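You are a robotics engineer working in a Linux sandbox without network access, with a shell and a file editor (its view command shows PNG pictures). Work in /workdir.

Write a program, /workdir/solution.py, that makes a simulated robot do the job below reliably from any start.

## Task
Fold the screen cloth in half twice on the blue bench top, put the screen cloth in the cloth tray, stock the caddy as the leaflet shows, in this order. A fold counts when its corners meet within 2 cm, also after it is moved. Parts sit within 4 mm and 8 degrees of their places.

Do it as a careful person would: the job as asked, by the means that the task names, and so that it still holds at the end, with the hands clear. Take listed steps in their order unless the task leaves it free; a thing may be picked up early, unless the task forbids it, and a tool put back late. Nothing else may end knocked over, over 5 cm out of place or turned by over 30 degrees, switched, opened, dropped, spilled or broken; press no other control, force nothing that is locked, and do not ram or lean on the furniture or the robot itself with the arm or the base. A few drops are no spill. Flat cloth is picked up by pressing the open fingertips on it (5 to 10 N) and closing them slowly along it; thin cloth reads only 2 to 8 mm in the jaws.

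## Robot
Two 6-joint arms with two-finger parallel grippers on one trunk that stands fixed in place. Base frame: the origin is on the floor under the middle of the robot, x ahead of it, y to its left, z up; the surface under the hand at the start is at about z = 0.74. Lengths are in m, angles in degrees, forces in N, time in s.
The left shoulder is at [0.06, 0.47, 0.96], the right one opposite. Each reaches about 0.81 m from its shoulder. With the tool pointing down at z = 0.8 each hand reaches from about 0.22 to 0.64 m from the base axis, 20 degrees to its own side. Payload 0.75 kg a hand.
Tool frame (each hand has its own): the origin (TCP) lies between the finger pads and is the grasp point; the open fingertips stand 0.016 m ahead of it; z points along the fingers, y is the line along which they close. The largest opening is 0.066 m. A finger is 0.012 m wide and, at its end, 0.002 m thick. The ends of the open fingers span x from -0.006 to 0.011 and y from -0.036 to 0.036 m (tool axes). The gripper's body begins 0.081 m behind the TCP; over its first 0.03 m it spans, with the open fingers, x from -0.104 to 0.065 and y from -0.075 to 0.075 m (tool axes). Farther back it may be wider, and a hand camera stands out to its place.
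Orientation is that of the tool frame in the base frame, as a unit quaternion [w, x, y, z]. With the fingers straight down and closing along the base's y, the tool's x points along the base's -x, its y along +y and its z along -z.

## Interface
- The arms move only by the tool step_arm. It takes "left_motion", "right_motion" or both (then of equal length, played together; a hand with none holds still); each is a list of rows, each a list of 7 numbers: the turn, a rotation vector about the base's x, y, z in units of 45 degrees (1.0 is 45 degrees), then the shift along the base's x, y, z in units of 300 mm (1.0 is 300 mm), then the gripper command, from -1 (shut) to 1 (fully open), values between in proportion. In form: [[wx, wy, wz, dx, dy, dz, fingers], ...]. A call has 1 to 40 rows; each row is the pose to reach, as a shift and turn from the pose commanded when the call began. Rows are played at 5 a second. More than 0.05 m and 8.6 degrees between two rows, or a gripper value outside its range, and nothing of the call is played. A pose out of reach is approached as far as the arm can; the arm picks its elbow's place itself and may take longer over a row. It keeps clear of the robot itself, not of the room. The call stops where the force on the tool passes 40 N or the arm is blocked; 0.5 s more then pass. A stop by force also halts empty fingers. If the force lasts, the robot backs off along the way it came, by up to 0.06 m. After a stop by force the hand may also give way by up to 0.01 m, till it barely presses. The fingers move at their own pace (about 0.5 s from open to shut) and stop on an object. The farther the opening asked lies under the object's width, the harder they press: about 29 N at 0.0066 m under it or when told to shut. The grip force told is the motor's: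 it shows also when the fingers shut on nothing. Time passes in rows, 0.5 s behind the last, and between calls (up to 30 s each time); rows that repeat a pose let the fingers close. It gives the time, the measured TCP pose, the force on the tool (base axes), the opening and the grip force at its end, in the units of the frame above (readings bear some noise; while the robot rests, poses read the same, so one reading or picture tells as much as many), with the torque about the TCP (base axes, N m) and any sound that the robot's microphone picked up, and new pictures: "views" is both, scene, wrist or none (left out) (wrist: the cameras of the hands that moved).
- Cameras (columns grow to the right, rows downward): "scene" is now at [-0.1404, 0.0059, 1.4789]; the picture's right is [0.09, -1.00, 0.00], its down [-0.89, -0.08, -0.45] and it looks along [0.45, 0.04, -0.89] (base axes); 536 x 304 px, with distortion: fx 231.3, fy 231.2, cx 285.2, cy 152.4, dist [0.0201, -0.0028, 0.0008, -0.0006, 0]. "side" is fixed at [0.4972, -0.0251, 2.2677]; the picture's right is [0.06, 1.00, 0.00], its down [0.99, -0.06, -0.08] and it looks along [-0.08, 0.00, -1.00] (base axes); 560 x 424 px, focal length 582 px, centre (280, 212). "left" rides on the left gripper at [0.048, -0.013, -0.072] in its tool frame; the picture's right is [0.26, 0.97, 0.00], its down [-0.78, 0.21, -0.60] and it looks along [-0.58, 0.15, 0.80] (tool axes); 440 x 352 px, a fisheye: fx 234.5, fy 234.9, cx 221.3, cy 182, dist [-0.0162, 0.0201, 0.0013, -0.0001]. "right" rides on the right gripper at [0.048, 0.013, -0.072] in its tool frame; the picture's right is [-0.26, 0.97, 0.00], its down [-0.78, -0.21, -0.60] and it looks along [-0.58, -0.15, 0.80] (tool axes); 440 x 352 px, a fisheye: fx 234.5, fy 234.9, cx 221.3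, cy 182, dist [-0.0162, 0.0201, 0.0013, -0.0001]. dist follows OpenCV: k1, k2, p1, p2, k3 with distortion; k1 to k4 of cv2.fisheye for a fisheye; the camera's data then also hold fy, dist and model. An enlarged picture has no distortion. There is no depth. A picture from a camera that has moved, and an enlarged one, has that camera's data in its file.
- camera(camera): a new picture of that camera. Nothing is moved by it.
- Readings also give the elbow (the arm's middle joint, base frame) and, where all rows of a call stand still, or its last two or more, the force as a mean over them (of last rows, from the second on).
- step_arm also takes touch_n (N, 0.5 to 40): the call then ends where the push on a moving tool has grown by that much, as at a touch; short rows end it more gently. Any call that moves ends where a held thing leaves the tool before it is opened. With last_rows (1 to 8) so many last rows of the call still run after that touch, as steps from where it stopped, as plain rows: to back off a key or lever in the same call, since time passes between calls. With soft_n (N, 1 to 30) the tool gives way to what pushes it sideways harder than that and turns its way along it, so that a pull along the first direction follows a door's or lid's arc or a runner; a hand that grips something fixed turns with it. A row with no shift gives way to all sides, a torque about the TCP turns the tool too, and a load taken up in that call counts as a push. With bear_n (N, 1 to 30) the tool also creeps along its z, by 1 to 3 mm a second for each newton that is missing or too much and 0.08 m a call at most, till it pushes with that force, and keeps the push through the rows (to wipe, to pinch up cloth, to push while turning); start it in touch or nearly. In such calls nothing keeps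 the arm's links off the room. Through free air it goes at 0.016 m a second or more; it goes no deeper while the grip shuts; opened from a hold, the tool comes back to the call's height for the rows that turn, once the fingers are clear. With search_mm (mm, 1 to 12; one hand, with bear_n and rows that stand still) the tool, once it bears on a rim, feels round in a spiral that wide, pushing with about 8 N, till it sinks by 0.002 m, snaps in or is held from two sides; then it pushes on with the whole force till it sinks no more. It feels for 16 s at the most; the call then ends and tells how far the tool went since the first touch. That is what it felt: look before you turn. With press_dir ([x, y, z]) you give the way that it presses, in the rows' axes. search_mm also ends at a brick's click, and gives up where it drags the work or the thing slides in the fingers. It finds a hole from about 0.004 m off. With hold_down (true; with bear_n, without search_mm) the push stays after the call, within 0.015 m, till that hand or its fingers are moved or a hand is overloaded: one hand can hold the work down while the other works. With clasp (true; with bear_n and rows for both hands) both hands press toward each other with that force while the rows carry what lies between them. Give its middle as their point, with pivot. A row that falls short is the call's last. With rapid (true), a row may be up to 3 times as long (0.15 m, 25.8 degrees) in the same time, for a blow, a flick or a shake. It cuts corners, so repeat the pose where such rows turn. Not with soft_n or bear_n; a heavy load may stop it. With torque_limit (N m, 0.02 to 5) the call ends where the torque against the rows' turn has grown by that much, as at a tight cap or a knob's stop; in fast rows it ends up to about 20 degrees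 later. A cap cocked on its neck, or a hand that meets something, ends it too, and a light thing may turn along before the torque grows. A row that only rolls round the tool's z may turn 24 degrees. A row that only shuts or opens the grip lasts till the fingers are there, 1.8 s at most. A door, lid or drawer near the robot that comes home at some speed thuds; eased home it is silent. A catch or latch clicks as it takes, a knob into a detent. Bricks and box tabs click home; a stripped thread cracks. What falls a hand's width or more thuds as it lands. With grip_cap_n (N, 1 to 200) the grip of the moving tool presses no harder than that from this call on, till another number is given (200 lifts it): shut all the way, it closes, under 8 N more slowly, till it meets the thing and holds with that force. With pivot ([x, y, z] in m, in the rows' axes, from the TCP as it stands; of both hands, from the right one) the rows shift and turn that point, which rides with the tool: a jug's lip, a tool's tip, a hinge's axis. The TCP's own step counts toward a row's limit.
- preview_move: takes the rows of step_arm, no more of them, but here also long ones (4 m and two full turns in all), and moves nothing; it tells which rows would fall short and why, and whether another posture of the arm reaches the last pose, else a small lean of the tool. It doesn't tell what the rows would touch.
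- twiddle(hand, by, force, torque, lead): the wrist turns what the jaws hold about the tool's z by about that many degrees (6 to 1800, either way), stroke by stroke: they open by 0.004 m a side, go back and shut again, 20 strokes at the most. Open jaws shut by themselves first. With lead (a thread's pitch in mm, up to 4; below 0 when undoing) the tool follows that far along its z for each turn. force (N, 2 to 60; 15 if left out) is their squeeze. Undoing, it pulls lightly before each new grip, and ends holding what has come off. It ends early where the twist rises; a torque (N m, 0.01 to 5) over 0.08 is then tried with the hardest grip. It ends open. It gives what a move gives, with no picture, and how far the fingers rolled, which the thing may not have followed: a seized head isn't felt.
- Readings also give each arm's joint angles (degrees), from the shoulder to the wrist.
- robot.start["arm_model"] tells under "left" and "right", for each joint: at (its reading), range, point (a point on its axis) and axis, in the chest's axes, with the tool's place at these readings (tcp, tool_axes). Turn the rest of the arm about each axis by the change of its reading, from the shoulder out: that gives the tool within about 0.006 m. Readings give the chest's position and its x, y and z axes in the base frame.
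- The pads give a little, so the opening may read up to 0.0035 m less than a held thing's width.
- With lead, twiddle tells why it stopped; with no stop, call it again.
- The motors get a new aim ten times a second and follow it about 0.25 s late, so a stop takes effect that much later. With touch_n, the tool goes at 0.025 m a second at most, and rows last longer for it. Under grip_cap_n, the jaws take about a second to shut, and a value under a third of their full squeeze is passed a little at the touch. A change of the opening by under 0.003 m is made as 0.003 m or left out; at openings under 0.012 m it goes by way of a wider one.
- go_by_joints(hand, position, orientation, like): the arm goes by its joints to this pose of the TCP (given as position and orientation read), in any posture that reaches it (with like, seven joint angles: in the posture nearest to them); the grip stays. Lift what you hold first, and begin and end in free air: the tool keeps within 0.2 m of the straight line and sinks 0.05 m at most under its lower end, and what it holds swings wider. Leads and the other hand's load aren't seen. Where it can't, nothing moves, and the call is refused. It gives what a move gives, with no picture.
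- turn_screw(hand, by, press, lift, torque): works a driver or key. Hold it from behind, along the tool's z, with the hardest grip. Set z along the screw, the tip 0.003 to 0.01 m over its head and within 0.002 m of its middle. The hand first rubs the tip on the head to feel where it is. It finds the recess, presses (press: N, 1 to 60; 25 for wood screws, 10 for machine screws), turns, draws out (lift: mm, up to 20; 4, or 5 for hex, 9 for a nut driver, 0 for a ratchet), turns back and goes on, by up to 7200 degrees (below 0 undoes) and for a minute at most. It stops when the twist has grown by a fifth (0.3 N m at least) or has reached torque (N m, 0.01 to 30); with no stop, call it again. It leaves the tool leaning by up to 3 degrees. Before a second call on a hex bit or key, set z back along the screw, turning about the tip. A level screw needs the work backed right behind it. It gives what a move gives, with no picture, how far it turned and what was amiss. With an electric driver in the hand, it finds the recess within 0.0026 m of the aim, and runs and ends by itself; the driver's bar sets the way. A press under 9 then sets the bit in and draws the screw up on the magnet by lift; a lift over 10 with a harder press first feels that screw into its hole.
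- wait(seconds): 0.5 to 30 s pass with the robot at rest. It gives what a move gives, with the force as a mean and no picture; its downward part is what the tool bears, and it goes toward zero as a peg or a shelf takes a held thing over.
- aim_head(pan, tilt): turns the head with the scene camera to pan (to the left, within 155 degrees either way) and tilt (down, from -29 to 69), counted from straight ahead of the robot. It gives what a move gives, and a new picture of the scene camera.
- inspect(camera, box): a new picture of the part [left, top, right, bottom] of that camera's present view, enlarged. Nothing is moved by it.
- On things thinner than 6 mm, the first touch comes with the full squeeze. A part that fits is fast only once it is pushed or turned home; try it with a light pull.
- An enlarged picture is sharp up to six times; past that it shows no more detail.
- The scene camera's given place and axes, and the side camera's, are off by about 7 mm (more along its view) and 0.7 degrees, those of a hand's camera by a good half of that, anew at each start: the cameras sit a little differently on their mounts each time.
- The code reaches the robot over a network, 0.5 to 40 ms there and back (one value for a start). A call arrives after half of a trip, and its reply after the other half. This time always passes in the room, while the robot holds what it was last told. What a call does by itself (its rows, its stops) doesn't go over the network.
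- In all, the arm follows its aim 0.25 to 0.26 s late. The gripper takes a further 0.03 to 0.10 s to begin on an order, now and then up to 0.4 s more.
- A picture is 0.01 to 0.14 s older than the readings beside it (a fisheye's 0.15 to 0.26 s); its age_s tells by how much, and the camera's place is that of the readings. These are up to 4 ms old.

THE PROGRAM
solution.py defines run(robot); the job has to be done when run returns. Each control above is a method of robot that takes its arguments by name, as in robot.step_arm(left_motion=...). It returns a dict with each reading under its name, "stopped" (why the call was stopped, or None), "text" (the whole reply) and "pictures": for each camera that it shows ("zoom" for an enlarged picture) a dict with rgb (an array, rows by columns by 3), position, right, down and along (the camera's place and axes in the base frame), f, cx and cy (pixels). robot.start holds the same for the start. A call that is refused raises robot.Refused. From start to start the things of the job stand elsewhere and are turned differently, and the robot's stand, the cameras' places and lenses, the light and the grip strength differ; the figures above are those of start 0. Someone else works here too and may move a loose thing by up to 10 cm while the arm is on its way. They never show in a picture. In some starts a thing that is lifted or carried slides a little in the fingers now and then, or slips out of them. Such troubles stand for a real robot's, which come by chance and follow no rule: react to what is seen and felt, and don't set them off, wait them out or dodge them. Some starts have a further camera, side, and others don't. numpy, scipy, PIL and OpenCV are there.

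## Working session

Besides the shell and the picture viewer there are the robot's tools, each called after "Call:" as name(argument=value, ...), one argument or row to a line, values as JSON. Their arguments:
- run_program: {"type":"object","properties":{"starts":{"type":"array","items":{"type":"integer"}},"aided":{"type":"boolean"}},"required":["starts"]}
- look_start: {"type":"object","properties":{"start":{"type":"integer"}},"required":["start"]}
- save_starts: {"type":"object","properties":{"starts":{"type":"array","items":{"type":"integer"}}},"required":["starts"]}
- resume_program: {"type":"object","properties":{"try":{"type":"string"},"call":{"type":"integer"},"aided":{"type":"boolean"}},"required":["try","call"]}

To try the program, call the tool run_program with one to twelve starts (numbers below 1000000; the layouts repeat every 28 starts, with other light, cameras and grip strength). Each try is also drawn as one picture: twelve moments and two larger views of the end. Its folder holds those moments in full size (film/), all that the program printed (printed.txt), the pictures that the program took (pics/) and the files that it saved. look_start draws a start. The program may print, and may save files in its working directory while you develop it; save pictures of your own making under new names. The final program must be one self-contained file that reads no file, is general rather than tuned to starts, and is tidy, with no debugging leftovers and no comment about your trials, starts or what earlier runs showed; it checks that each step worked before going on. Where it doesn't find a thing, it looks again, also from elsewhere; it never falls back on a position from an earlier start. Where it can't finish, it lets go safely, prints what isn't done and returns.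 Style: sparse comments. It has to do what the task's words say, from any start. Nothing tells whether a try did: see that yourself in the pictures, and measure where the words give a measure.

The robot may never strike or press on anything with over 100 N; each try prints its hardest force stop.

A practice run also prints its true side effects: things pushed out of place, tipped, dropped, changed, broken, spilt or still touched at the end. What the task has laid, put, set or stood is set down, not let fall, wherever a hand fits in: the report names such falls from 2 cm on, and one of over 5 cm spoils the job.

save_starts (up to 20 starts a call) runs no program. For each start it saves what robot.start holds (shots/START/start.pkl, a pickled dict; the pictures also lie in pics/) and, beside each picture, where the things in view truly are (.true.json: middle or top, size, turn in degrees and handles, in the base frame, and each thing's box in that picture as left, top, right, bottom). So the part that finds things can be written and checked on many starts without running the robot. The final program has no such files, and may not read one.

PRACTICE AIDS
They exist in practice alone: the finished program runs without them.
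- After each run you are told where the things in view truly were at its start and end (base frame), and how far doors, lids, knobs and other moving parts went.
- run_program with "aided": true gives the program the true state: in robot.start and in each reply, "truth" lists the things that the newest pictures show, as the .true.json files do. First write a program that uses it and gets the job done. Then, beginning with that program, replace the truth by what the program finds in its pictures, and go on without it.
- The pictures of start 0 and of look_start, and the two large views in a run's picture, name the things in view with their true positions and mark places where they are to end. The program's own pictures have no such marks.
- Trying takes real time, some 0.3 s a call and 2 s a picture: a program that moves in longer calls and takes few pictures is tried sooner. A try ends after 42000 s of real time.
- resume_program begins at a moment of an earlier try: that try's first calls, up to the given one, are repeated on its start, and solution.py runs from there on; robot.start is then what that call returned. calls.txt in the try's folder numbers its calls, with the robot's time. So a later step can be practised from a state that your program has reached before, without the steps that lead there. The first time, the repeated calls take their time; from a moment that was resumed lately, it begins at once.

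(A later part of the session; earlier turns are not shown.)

```bash
cd /workdir && cat src/g_run.py
```

```text
def let_go(rig):
    """Lowers what the hands still hold till it rests, opens them and takes them away."""
    for hand in HANDS:
        if rig.arms[hand].order < 0.005 < 5 * rig.gap(hand):
            pose = rig.pose(hand)
            rig.move({hand: raised(pose, min(0, BENCH + 0.03 - pose[2]))}, pace=0.005, touch_n=8)
    rig.grip({hand: max(0.03, min(FULL_GAP, rig.gap(hand) + 0.01)) for hand in HANDS}, rows=3, rest=1, grip_cap_n=200)
    for hand in HANDS:
        pose = rig.pose(hand)
        rig.move({hand: [raised(pose, max(0, BENCH + 0.21 - pose[2])), PARK[hand]]})


def do_cloth(rig, bench, undone):
    line, span, frame = take_cloth(rig, bench)
    lay_strip(rig, line, span, frame)
    corner = fold_strip(rig, frame)
    note("cloth", frame, "f2")
    flatten(rig, frame, 0.0, corner - [0.007, 0.004], 0.018)
    corner, overhang = even_up(rig, frame, 0.0, corner)
    note("save", "packet", bench, frame, corner, overhang)
    undone.pop(0)
    frame = put_in_tray(rig, bench, Frame(frame.xy(*corner - 0.074), frame.angle))
    note("save", "tray", bench, frame)
    even_up(rig, frame, TRAY_FLOOR, np.array([0.074, 0.068]), 0.6 * overhang)
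    park(rig, "left")
    undone.pop(0)


def run(robot):
    rig = Rig(robot)
    bench = Bench(rig)
    undone = ["folding the cloth", "putting it in the tray"] + ["stocking the " + part.name for part in PARTS]
    try:
        park(rig, *HANDS)
        for hand, side in (("right", -1), ("left", 1)):
            calibrate(rig, hand, side)
        bench.see_tray()
        bench.survey()
        park(rig, "right")
        do_cloth(rig, bench, undone)
        bench.survey()
        for part in PARTS:
            Errand(bench, part).persist(Errand.insert)
            undone.pop(0)
        park(rig, "right")
    except (Failed, robot.Refused) as trouble:
        note("FAILED", trouble)
        print(f"Stopped: {trouble}. Not done: {', '.join(undone)}.")
        let_go(rig)
```

```bash
cd /workdir && cat src/a_base.py src/b_rig.py
```

```text
"""Fold the screen cloth twice, lay it in its tray and stock the cleaning caddy."""
import cv2
import numpy as np
from scipy.ndimage import gaussian_filter1d
from scipy.optimize import least_squares
from scipy.spatial import cKDTree
from scipy.spatial.transform import Rotation

HANDS = ("left", "right")
BENCH = 0.74
CLOTH_Z = BENCH + 0.001
CLOTH_SIDE = 0.30
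TIP = 0.016
PAD_X = 0.003
FULL_GAP = 0.066
STIFFNESS = 1300
UP = np.array([0.0, 0.0, 1.0])


class Failed(Exception):
    pass


def norm(v):
    return np.linalg.norm(v, axis=-1)


def unit(v):
    v = np.asarray(v, float)
    return v / (norm(v)[..., None] + 1e-12)


def left_of(v):
    return np.stack([-v[..., 1], v[..., 0]], -1)


def cross2(a, b):
    return a[..., 0] * b[..., 1] - a[..., 1] * b[..., 0]


def bearing(v):
    return np.degrees(np.arctan2(v[..., 1], v[..., 0]))


def toward(degrees):
    return np.stack([np.cos(np.radians(degrees)), np.sin(np.radians(degrees))], -1)


def wrap(degrees):
    return (degrees + 180) % 360 - 180


def at(xy, z):
    xy = np.asarray(xy, float)[..., :2]
    return np.concatenate([xy, np.broadcast_to(z, xy.shape[:-1])[..., None]], -1)


def turn(v):
    return cv2.Rodrigues(np.asarray(v, float))[0]


def turn_of(R):
    return Rotation.from_matrix(R).as_rotvec()


def axes(pose):
    """A pose is x, y, z, heading of the tool's -x, tilt of the fingers toward it, roll."""
    h, t, r = np.radians(pose[3:6])
    return turn([0, 0, h]) @ turn([0, -t, 0]) @ turn([r, 0, 0]) @ np.diag([-1.0, 1.0, -1.0])


def pose_of(p, R):
    h, t, r = Rotation.from_matrix(R @ np.diag([-1.0, 1.0, -1.0])).as_euler("ZYX", degrees=True)
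    return np.array([*p, h, -t, r])


def raised(pose, by):
    return np.asarray(pose, float) + [0, 0, by, 0, 0, 0]


def rigid_fit(a, b):
    """Angle in degrees and shift that lay the plane points a on b."""
    a0, b0 = a - a.mean(0), b - b.mean(0)
    angle = np.degrees(np.arctan2(cross2(a0, b0).sum(), (a0 * b0).sum()))
    return angle, b.mean(0) - spun(a.mean(0), angle)


def spun(xy, degrees):
    xy, way = np.asarray(xy), toward(degrees)
    return xy[..., :1] * way + xy[..., 1:] * left_of(way)


class View:
    """A picture with its lens; p and R are the camera's calibrated place and axes."""

    def __init__(self, picture, owner):
        self.owner = owner
        self.rgb = np.asarray(picture["rgb"], np.float32)
        self.f = np.array([picture["f"], picture.get("fy", picture["f"])])
        self.centre = np.array([picture["cx"], picture["cy"]])
        self.lens, self.dist = picture.get("model"), picture.get("dist")
        R = Rotation.from_matrix(np.array([picture[k] for k in ("right", "down", "along")]).T).as_matrix()
        self.given = self.p, self.R = np.array(picture["position"], float), R
        self.size = np.array(self.rgb.shape[1::-1])
        self.likeness = {}

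    def bend(self, d):
        x, y, z = d[..., 0], d[..., 1], d[..., 2]
        if self.lens == "fisheye":
            r = np.hypot(x, y) + 1e-12
            t = np.arctan2(r, z)
            return d[..., :2] * (t * np.polyval([*self.dist[::-1], 1], t * t) / r)[..., None]
        z = np.maximum(z, 1e-3)
        a, b = x / z, y / z
        if self.dist is None:
            return np.stack([a, b], -1)
        k1, k2, p1, p2, k3 = self.dist
        r2 = np.minimum(a * a + b * b, 4)
        m = 1 + r2 * (k1 + r2 * (k2 + r2 * k3))
        return np.stack([a * m + 2 * p1 * a * b + p2 * (r2 + 2 * a * a),
                         b * m + 2 * p2 * a * b + p1 * (r2 + 2 * b * b)], -1)

    def pixel(self, points):
        return self.centre + self.f * self.bend((np.asarray(points) - self.p) @ self.R)

    def rays(self, pixels):
        want = (np.asarray(pixels, float) - self.centre) / self.f
        guess = want.copy()
        for _ in range(8):
            if self.lens == "fisheye":
                t = norm(guess)[..., None] + 1e-12
                d = np.concatenate([guess / t * np.sin(t), np.cos(t)], -1)
            else:
                d = at(guess, 1.0)
            guess += want - self.bend(d)
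        return unit(d)

    def ground(self, pixels, z):
        return meet_level(self.p, self.R, self.rays(pixels), z)

    def shows(self, pixels, margin=2):
        return ((pixels >= margin) & (pixels < self.size - 1 - margin)).all(-1)


def meet_level(p, R, rays, z):
    d = rays @ R.T
    return p[:2] + d[..., :2] * ((z - p[2]) / np.minimum(d[..., 2], -1e-3))[..., None]


def sample(image, pixels, outside=0.0):
    flat = np.asarray(pixels, np.float32).reshape(-1, 2)
    n = len(flat)
    grid = np.concatenate([flat, np.zeros((1024 - n % 1024, 2), np.float32)]).reshape(-1, 1024, 2)
    out = cv2.remap(image, grid, None, cv2.INTER_LINEAR, borderValue=(outside,) * 4)
    return out.reshape((-1,) + image.shape[2:])[:n].reshape(pixels.shape[:-1] + image.shape[2:])


def blur(image, sigma):
    return cv2.GaussianBlur(np.asarray(image, np.float32), (0, 0), sigma)


def disc(radius):
    return cv2.getStructuringElement(cv2.MORPH_ELLIPSE, (2 * radius + 1,) * 2)


def grown(mask, radius):
    change = cv2.dilate if radius > 0 else cv2.erode
    return change(mask.astype(np.uint8), disc(abs(radius))) > 0


class Arm:
    JOINTS = [0, 1, 3, 4, 5, 6]
    REACH = 0.592
    SAG = np.radians([0, -3.0, -1.27, -2.0, -0.95, 0])
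    STICK = np.radians([[0.18, 0.33, 0.21, 0.16, 0.23, 0.21], [0, 1.82, 0.84, 0, 0, 0]])

    def __init__(self, start, hand):
        model, chest = start["arm_model"][hand], np.array(start["chest position"])
        self.home = np.radians(model["at"])[self.JOINTS]
        self.range = np.radians(model["range"])[self.JOINTS] + [0.025, -0.025]
        self.points = np.array(model["point"])[self.JOINTS] + chest
        self.dirs = unit(np.array(model["axis"])[self.JOINTS])
        self.tcp = np.array(model["tcp"]) + chest
        self.tool = Rotation.from_matrix(np.array(model["tool_axes"]).T).as_matrix()
        self.shoulder = self.points[1].copy()
        self.hand_length = norm(self.tcp - self.points[4])
        self.aim, self.doubt = None, 0.0
        self.order = float(np.clip(start[hand + "_finger_gap"], 0, FULL_GAP))

    def chain(self, q):
        R, t, points, dirs = np.eye(3), np.zeros(3), [], []
        for point, axis, angle in zip(self.points, self.dirs, q - self.home):
            points.append(R @ point + t)
            dirs.append(R @ axis)
            Q = turn(dirs[-1] * angle)
            R, t = Q @ R, Q @ (t - points[-1]) + points[-1]
        return R @ self.tcp + t, R @ self.tool, np.array(points), np.array(dirs)

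    def forward(self, q):
        return self.chain(q)[:2]

    def inverse(self, p, R, q, reach=REACH + 0.012):
        wrist = p - R[:, 2] * self.hand_length - self.points[1]
        p = p - unit(wrist) * max(0.0, norm(wrist) - reach)
        for _ in range(40):
            here, now, points, dirs = self.chain(q)
            miss = np.r_[p - here, turn_of(R @ now.T)]
            if np.abs(miss).max() < 2e-5:
                break
            J = np.c_[np.cross(dirs, here - points), dirs].T
            step = np.linalg.solve(J.T @ J + 1e-6 * np.eye(6), J.T @ miss)
            q = q + step / max(1.0, np.abs(step).max() / 0.3)
        return q

    def band(self, q):
        """A joint rests while its aim leads it by its sag, give or take its friction; both grow with the lever."""
        tcp, _, points, dirs = self.chain(q)
        lever = (np.cross(UP, np.array([tcp, points[4], points[4], tcp, tcp, tcp]) - points) * dirs).sum(1)
        return self.SAG * lever, self.STICK[0] + self.STICK[1] * np.abs(lever)

    def aimed(self, q):
        return self.inverse(*self.aim, q)

    def guess_aim(self, q, sagged):
        self.aim, self.doubt = self.forward(q + sagged * self.band(q)[0]), 4.0

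    def learn_aim(self, q, expected):
        """Corrects the reckoned aim by how far the joints are from where they should have come to rest."""
        limit = np.radians(0.4 + self.doubt)
        gain = self.doubt / (self.doubt + 1)
        self.aim = self.forward(self.aimed(q) + gain * np.clip(q - expected, -limit, limit))
        self.doubt = gain + 0.03

    def stretch(self, pose):
        return norm(pose[:3] - axes(pose)[:, 2] * self.hand_length - self.shoulder)

    def outward(self, xy):
        return bearing(np.asarray(xy)[..., :2] - self.shoulder[:2])

    def unwound(self, pose):
        """The same pose, its heading counted the way that the wrist can roll to it."""
        pose = np.array(pose, float)
        out = self.outward(pose)
        pose[3] = out + wrap(pose[3] - out)
        return pose


class Calibration:
    """Errors of the scene camera, the joints and the hand cameras, fitted to all that was seen."""
    SPAN = {"scene": slice(0, 6), "left": slice(6, 21), "right": slice(21, 36)}
    HAND_SPREAD = np.r_[[0.005] * 3, np.radians([0.4] * 3 + [1.5, 1, 1, 3, 3, 2]), [0.008] * 3]
    SPREAD = np.r_[[0.009] * 3, np.radians([0.7] * 3), HAND_SPREAD, HAND_SPREAD]

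    def __init__(self, arms):
        self.arms, self.x, self.terms = arms, np.zeros(36), []

    def joint_error(self, hand, x=None):
        x = (self.x if x is None else x)[self.SPAN[hand]]
        arm = self.arms[hand]
        return x[6:12], x[12:] + arm.tcp - arm.forward(arm.home + x[6:12])[0]

    def carried(self, hand, q, p, R, x=None):
        """Where something truly is that the readings at joints q put at p, R."""
        offset, shift = self.joint_error(hand, x)
        (a, A), (b, B) = self.arms[hand].forward(q), self.arms[hand].forward(q + offset)
        return B @ A.T @ (p - a) + b + shift, B @ A.T @ R

    def mounted(self, view, x):
        (p, R), error = view.given, x[self.SPAN[view.owner]]
        return p + R @ error[:3], R @ turn(error[3:6])

    def camera(self, view, x):
        p, R = self.mounted(view, x)
        return (p, R) if view.owner == "scene" else self.carried(view.owner, view.q, p, R, x)

    def place(self, view):
        view.p, view.R = self.camera(view, self.x)
        if view.owner != "scene":
            view.tool = self.carried(view.owner, view.q, *view.read_tool)
        return view

    def add_tips(self, view, tips, pixels):
        p, R = view.read_tool
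        points, rays = p + tips @ R.T, view.rays(pixels)

        def miss(x):
            c, C = self.mounted(view, x)
            return np.cross(unit((points - c) @ C), rays)[:, :2].ravel() / 0.004
        self.terms.append(((view.owner,), miss))

    def add_shared(self, view, pixels, scene, scene_pixels, z, spread, across=None):
        """Points on a level that both views show; with across, only that direction is known."""
        rays, scene_rays = view.rays(pixels), scene.rays(scene_pixels)

        def miss(x):
            d = meet_level(*self.camera(view, x), rays, z) - meet_level(*self.camera(scene, x), scene_rays, z)
            return (d.ravel() if across is None else (d * across).sum(1)) / spread
        self.terms.append(((view.owner, "scene"), miss))

    def solve(self, rounds=4):
        for _ in range(rounds):
            H, g = np.eye(36), self.x / self.SPREAD
            for owners, miss in self.terms:
                r = miss(self.x)
                J = np.zeros((len(r), 36))
                for i in np.concatenate([np.arange(36)[self.SPAN[o]] for o in owners]):
                    x = self.x.copy()
                    x[i] += 1e-3 * self.SPREAD[i]
                    J[:, i] = (miss(x) - r) / 1e-3
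                w = 1 / (1 + (r / 1.5) ** 2)
                H, g = H + J.T @ (J * w[:, None]), g + J.T @ (r * w)
            self.x = self.x - np.linalg.solve(H, g) * self.SPREAD
        for hand, arm in self.arms.items():
            arm.shoulder = arm.points[1] + self.joint_error(hand)[1]


class Rig:
    """The robot in calibrated poses, with the sag and friction of its joints made up for."""

    def __init__(self, robot):
        self.robot, self.reading = robot, dict(robot.start)
        self.arms = {hand: Arm(robot.start, hand) for hand in HANDS}
        self.calibration = Calibration(self.arms)
        self.whole, self.head = View(robot.start["pictures"]["scene"], "scene"), None
        for hand, arm in self.arms.items():
            arm.guess_aim(self.joints(hand), 0.8)

    def take(self, reply):
        self.reading.update(reply)
        return reply

    def read_tool(self, hand):
        w, x, y, z = self.reading[hand + "_orientation"]
        return np.array(self.reading[hand + "_position"]), Rotation.from_quat([x, y, z, w]).as_matrix()

    def joints(self, hand):
        rough = np.radians(self.reading[hand + "_joint angles"])[Arm.JOINTS]
        return self.arms[hand].inverse(*self.read_tool(hand), rough)

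    def pose(self, hand):
        true = self.calibration.carried(hand, self.joints(hand), *self.read_tool(hand))
        return self.arms[hand].unwound(pose_of(*true))

    def gap(self, hand):
        return self.reading[hand + "_finger_gap"]

    def aim_head(self, pan, tilt):
        if self.head != (pan, tilt):
            self.head = pan, tilt
            self.whole = View(self.take(self.robot.aim_head(pan=pan, tilt=tilt))["pictures"]["scene"], "scene")

    def scene(self):
        self.whole = View(self.robot.camera(camera="scene")["pictures"]["scene"], "scene")
        return self.calibration.place(self.whole)

    def zoom(self, points):
        """An enlarged scene picture that holds these points."""
        pixels = self.calibration.place(self.whole).pixel(np.reshape(points, (-1, 3)))
        size = self.whole.size
        half = size / 2 * np.clip(((np.ptp(pixels, axis=0) + 6) / size).max(), 1 / 6, 1)
        middle = np.clip((pixels.min(0) + pixels.max(0)) / 2, half, size - half)
        box = [int(v) for v in np.r_[middle - half, middle + half]]
        return self.calibration.place(View(self.robot.inspect(camera="scene", box=box)["pictures"]["zoom"], "scene"))

    def wrist(self, hand, box=None):
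        if box is None:
            view = View(self.robot.camera(camera=hand)["pictures"][hand], hand)
        else:
            view = View(self.robot.inspect(camera=hand, box=[int(v) for v in box])["pictures"]["zoom"], hand)
        view.q, view.read_tool, view.gap = self.joints(hand), self.read_tool(hand), self.gap(hand)
        return self.calibration.place(view)

    def send(self, steps, **options):
        """Plays rows of turn (radians), shift and opening, keeping track of the aims; False if they were cut short."""
        motions = {hand + "_motion": np.c_[rows[:, :3] / (np.pi / 4), rows[:, 3:6] / 0.3,
                                           np.clip(2 * rows[:, 6] / FULL_GAP - 1, -1, 1)].tolist() for hand, rows in steps.items()}
        reply = self.take(self.robot.step_arm(**motions, **options))
        short = "approached as far as" in reply["text"]
        for hand, arm in self.arms.items():
            if hand in steps:
                last = steps[hand][-1]
                arm.aim, arm.order = (arm.aim[0] + last[3:6], turn(last[:3]) @ arm.aim[1]), last[6]
            if reply["stopped"] or short and hand in steps:
                arm.guess_aim(self.joints(hand), 0 if reply["stopped"] else 1)
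        return not (reply["stopped"] or short)

    def move(self, paths, gaps=None, pace=0.03, rest=1, **options):
        """Leads each hand through its poses, all in step; False if the way was cut short."""
        paths = {h: np.array([self.pose(h)] + [self.arms[h].unwound(p) for p in np.reshape(path, (-1, 6))])
                 for h, path in paths.items()}
        spans = np.max([[norm(np.diff(p[:, :3], axis=0)), norm(np.diff(p[:, 3:], axis=0)) * 0.005] for p in paths.values()], axis=0)
        counts = (np.maximum(spans[0] / pace, spans[1] / 0.0275)).astype(int) + 1
        marks = np.concatenate([k + np.linspace(0, 1, n + 1)[1:] for k, n in enumerate(counts)])
        ease = [0.45, 0.13] if spans[:, -1].max() / counts[-1] > 0.009 else []
        marks = np.r_[marks[:-1], marks[-1] - np.array(ease + [0] * (rest + 1)) / counts[-1]]
        for hand, gap in (gaps or {}).items():
            self.arms[hand].order = gap
        for part in np.array_split(marks, (len(marks) + 39) // 40):
            steps, expected = {}, {}
            for hand, path in paths.items():
                poses = np.array([np.interp(part, np.arange(len(path)), column) for column in path.T]).T
                steps[hand], expected[hand] = self.rows(hand, poses)
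            if not self.send(steps, **options):
                return False
        for hand, q in expected.items():
            self.arms[hand].learn_aim(self.joints(hand), q)
        return True

    def rows(self, hand, poses):
        """Rows that bring the hand to these poses, and the joint angles that they should end in."""
        arm, q, rows = self.arms[hand], self.joints(hand), []
        offset, shift = self.calibration.joint_error(hand)
        sag, friction = arm.band(q)
        lead, expected, step = arm.aimed(q) - q - sag, q, np.zeros(6)
        for pose in poses:
            q_next = np.clip(arm.inverse(pose[:3] - shift, axes(pose), q + offset, Arm.REACH + 0.003) - offset, *arm.range.T)
            sag, friction = arm.band(q_next)
            lead, q = np.clip(lead + 30 * (q_next - q), -friction, friction), q_next
            expected = np.clip(expected, q + lead - friction, q + lead + friction)
            p, R = arm.forward(q + sag + lead)
            change = np.r_[turn_of(R @ arm.aim[1].T @ turn(step[:3]).T), p - arm.aim[0] - step[3:]]
            change /= max(1.0, norm(change[:3]) / np.radians(8.4), norm(change[3:]) / 0.049)
            step = np.r_[turn_of(turn(change[:3]) @ turn(step[:3])), step[3:] + change[3:]]
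            rows.append([*step, arm.order])
        return np.array(rows), expected

    def push(self, steps, **options):
        """Plain rows of turn (degrees), shift and opening, which keep whatever the hand bears on."""
        return self.send({hand: np.reshape(rows, (-1, 7)) * np.r_[[np.pi / 180] * 3, [1] * 4] for hand, rows in steps.items()}, **options)

    def press(self, goals, force):
        """Lowers hands that are on their way down till they bear on what lies under them; True if all do.

        The push comes from the shoulder alone, so that the fingers do not creep.
        """
        free = {hand: np.clip(self.reading[hand + "_force"][2], 2, 7) for hand in goals}
        for _ in range(12):
            steps = {}
            for hand, goal in goals.items():
                pose, load = self.pose(hand), self.reading[hand + "_force"][2] - free[hand]
                if load < force - 1.5:
                    fall, lever = np.clip(pose[2] - goal[2], 0, 0.006) * (load < 2), pose[:3] - self.arms[hand].shoulder
                    swing = np.cross(UP, lever) / (lever[:2] @ lever[:2]) * min((force - load) / STIFFNESS * 0.8, 0.006 - fall)
                    level = np.clip(np.degrees(turn_of(axes(goal) @ axes(pose).T)) * [0.5, 0.5, 0], -0.5, 0.5)
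                    steps[hand] = [*level + np.degrees(swing), *np.cross(swing, lever) - fall * UP, self.arms[hand].order]
            if not steps or not self.push(steps):
                return not steps
        return False

    def grip(self, gaps, rows=1, rest=0, **options):
        steps = {hand: np.r_[np.linspace(self.arms[hand].order, gap, rows + 1)[1:], [gap] * rest] for hand, gap in gaps.items()}
        return self.send({hand: np.c_[np.zeros((len(step), 6)), step] for hand, step in steps.items()}, **options)
```

```bash
cd /workdir && cat tools/mk.sh tools/arg2.sh tools/final.py exp/e51.py exp/h1.py; cat tools/tab2.py; ls exp | tr '\n' ' '; wc -l src/*
```

```text
#!/bin/sh
cd /workdir; cat src/[a-g]_*.py exp/dbg.py exp/h1.py "$@" > solution.py; python3 tools/lint.py
#!/bin/sh
cd /workdir; echo "A=dict($2)" > exp/arg.py; tools/mk.sh exp/arg.py exp/$1.py
import glob,re,sys
src=''.join(open(f).read() for f in sorted(glob.glob('/workdir/src/[a-g]_*.py')))
src=''.join(l for l in src.splitlines(True) if not re.match(r'\s*note\(',l))
open(sys.argv[1] if len(sys.argv)>1 else '/workdir/solution.py','w').write(src)
_dc=do_cloth
def do_cloth(rig,bench,undone):
    try: _dc(rig,bench,undone)
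    except Failed as e: note("FAILED",e)
    undone[:]=['x']; raise Failed('end')
RIG=[None]; KEEP={}; NK=[0]
def keep(tag,v,**k):
    cv2.imwrite('s_%s.png'%tag,v.rgb[...,::-1].astype(np.uint8)); d=dict(v.__dict__); d['rgb']=v.rgb.astype(np.uint8); d['likeness']={}
    pickle.dump(dict(view=d,truth=dict(RIG[0].robot.T),**k),open('k_%s.pkl'%tag,'wb'))
_w=Rig.wrist; _z=Rig.zoom
def _wr(self,h,box=None):
    v=_w(self,h,box); keep('%03d%s'%(self.robot.n,h[0]),v); return v
def _zo(self,p):
    v=_z(self,p); keep('%03dz'%self.robot.n,v); return v
Rig.wrist=_wr; Rig.zoom=_zo
mm=lambda a:' '.join('(%s)'%' '.join('%.0f'%(1000*v) for v in r) for r in a)
SC=[None]
def world(rig):
    """truth -> calibrated frame, by the spread cloth"""
    v,T=SC[0]; C=corners_in(rig,v); C=np.array([C[norm(C-t).argmin()] for t in T]); ang,sh=rigid_fit(T,C)
    return lambda xy: spun(np.array(xy)[...,:2],ang)+sh
_sc=see_cloth
def see_cloth(rig):
    v=_sc(rig)
    if rig.robot.T['screen cloth']['lies_open']>0.95 or SC[0] is None: SC[0]=v,tc(rig)[:,:2]
    return v
def fmt(a): return ' '.join('%.1f'%x if isinstance(x,float) else str(np.round(x,1)) if isinstance(x,np.ndarray) else str(x) for x in a)
def true_off(rig,p):
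    t=rig.robot.T[p.name]; C=rig.robot.T['cleaning caddy']; return 'true %s z%.0f t%d'%(((t['centre'][:2]-spun(p.hole,C['yaw'])-C['centre'][:2])*1000).round(1),(t['foot_top_z'][0]-CADDY_TOP)*1000,t['tilt'])
def note(tag,*a):
    rig=RIG[0]; T=rig.robot.T; n='#%d'%rig.robot.n
    if tag=='tray': t=a[0].tray; log('N tray',n,t and ((t.origin-world(rig)(T['cloth tray inside']['top']))*1000).round(),a[0].edge)
    elif tag=='parts':
        to=world(rig); log('N parts',n,'caddy %.2f'%a[1],((a[0].caddy[:2]-to(T['cleaning caddy']['centre']))*1000).round(),' '.join('%.2f/%.0f'%(e,1000*norm(xy[:2]-to(T[p.name]['centre']))) for p,(xy,e) in a[2].items()))
    elif tag=='cloth':
        f=a[0]; rig.zoom(around(f.xy(0.0),0.2)); t=T['screen cloth']; Q=tc(rig)[[3,0,1,2]]; L=np.c_[f.local(world(rig)(Q)),Q[:,2]-0.741]
        ex=[(np.array([np.nan if y is None else y for y in x])*1000) if isinstance(x,(list,np.ndarray)) else x for x in a[2:]]
        if a[1] in('f1','take','far'): txt=mm([L[1]-L[0],L[2]-L[3]])+' c3,c2 '+mm(L[[0,3],:2])
        else: txt=mm(L[1:]-L[0])+' max %.0f top %.0f c3 '%(1000*norm(Q[:,None]-Q).max(),t['top_z']*1000-740)+mm(L[:1])
        log('C',a[1],n,txt,fmt(ex))
    elif tag=='hang':
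        f=a[0]; rig.zoom(around(f.xy(0.0),0.2)); Q=tc(rig)[[3,0,1,2]]; log('N hang',n,mm(np.c_[f.local(world(rig)(Q)),Q[:,2]-0.741]))
    elif tag=='save': save(*a)
    elif tag=='look': rig.wrist(a[0])
    elif tag=='FAILED': log('FAILED',n,*a)
    elif a and isinstance(a[0],Part): log('P',tag,n,fmt([('%.2f'%x if isinstance(x,float) else x) for x in a[1:]]),true_off(rig,a[0]) if tag in('over','left','trouble','slid','held') else '')
    else: log('N',tag,n,fmt(a))
_run=run
BN=[None]; _bi=Bench.__init__
def _binit(self,rig): _bi(self,rig); BN[0]=self
Bench.__init__=_binit
_ri=Rig.__init__
def _init(self,robot): _ri(self,robot); RIG[0]=self
Rig.__init__=_init
def run(robot):
    _run(Spy(robot)); rig=RIG[0]; rig.aim_head(0,50); rig.zoom(area((0.2,-0.6),(0.7,0.6))); T=rig.robot.T; Q=tc(rig); tr=T['cloth tray inside']['top']
    log('R cloth max %.0f xy %.0f off %s'%(1000*norm(Q[:,None]-Q).max(),1000*norm((Q[:,None]-Q)[...,:2]).max(),mm([np.array(T['screen cloth']['centre'])-tr])),'| parts',*['ok' if norm(T[p.name]['centre'][:2]-spun(p.hole,T['cleaning caddy']['yaw'])-T['cleaning caddy']['centre'][:2])<0.004 and T[p.name]['tilt']<8 and abs(T[p.name]['foot_top_z'][0]-0.745)<0.003 else true_off(rig,p) for p in PARTS])
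def plain(o):
    if isinstance(o,Part): return ('Part',o.name)
    if isinstance(o,(View,Frame,Arm)): return (type(o).__name__,{k:({} if k=='likeness' else v) for k,v in o.__dict__.items()})
    return ('raw',o)
def unplain(o):
    if o[0]=='Part': return [p for p in PARTS if p.name==o[1]][0]
    if o[0]=='raw': return o[1]
    x=globals()[o[0]].__new__(globals()[o[0]]); x.__dict__.update(o[1]); return x
def save(tag,b,*more):
    rig=RIG[0]; b=b or BN[0]; rig.grip({'left':rig.arms['left'].order}); log('SAVE',tag,rig.robot.n)
    pickle.dump(dict(x=rig.calibration.x,arms={h:plain(a) for h,a in rig.arms.items()},whole=plain(rig.whole),head=rig.head,reading={k:v for k,v in rig.reading.items() if k!='pictures'},T=rig.robot.T,sc=(plain(SC[0][0]),SC[0][1]),
      parts={p.name:f for p,f in b.parts.items()},seated=[p.name for p in b.seated],caddy=b.caddy,tray=plain(b.tray),edge=b.edge,more=[plain(m) for m in more]),open('state_%s.pkl'%tag,'wb'))
def restore(robot,tag):
    import glob
    d=pickle.load(open(sorted(glob.glob('/workdir/runs/%s_start%d/state_%s.pkl'%(globals().get('FROM','*'),START,tag)))[0],'rb')); rig=RIG[0]=Rig.__new__(Rig); rig.robot=Spy(robot); rig.robot.T=d['T']
    rig.arms={h:unplain(a) for h,a in d['arms'].items()}; rig.calibration=Calibration(rig.arms); rig.calibration.x=d['x']; rig.calibration.solve(0); rig.whole=unplain(d['whole']); rig.head=d['head']; rig.reading=d['reading']; SC[0]=unplain(d['sc'][0]),d['sc'][1]
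    b=Bench(rig); P={p.name:p for p in PARTS}; b.parts={P[n]:f for n,f in d['parts'].items()}; b.seated=[P[n] for n in d['seated']]; b.caddy=d['caddy']; b.tray=unplain(d['tray']); b.edge=d['edge']
    return rig,b,*[unplain(m) for m in d['more']]
"""per start: take gaps, held c2u, then every 'seen' state (B=bench, T=tray)"""
import sys,glob,re
for r in sys.argv[1:]:
  for d in sorted(glob.glob(f'/workdir/runs/{r}_*')):
    out=d[-3:]; w='B'
    for l in open(d+'/log.txt'):
        P=re.findall(r'\(([^)]*)\)',l)
        if l.startswith('N lifted'): out+=' g'+l.split()[3]
        if l.startswith('C held'): out+=' h'+P[2].split()[0]
        if l.startswith('C down'): w='T'; out+=' | d'+l.split()[-1]
        if l.startswith('C seen'): out+=' %s[%s] %s'%(w,', '.join([' '.join(P[0].split()[:2])]+P[1:3]),re.search(r'max (\d+)',l)[1])
        if l.startswith(('FAIL','MOVED')) and 'end' not in l: out+=' '+l.strip()
    print(out)
arg.py com.py com0.py com1.py com2.py com3.py com4.py com5.py d_cloth.py d_f.py d_g.py d_two.py dbg.py e1.py e10.py e11.py e12.py e13.py e14.py e15.py e16.py e17.py e18.py e19.py e2.py e20.py e21.py e22.py e23.py e24.py e25.py e26.py e27.py e28.py e29.py e3.py e30.py e31.py e32.py e33.py e34.py e35.py e36.py e37.py e38.py e4.py e40.py e41.py e42.py e43.py e44.py e45.py e46.py e47.py e48.py e49.py e5.py e50.py e51.py e52.py e53.py e54.py e55.py e56.py e57.py e58.py e59.py e6.py e60.py e61.py e62.py e63.py e64.py e65.py e66.py e67.py e7.py e70.py e8.py e9.py h1.py lib.py p1.py p2.py tru.py   170 src/a_base.py
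  284 src/b_rig.py
   53 src/c_room.py
  119 src/c_see.py
  250 src/c_things.py
  186 src/d_bench.py
  221 src/e_parts.py
  522 src/f_cloth.py
   51 src/g_run.py
 1856 total
```

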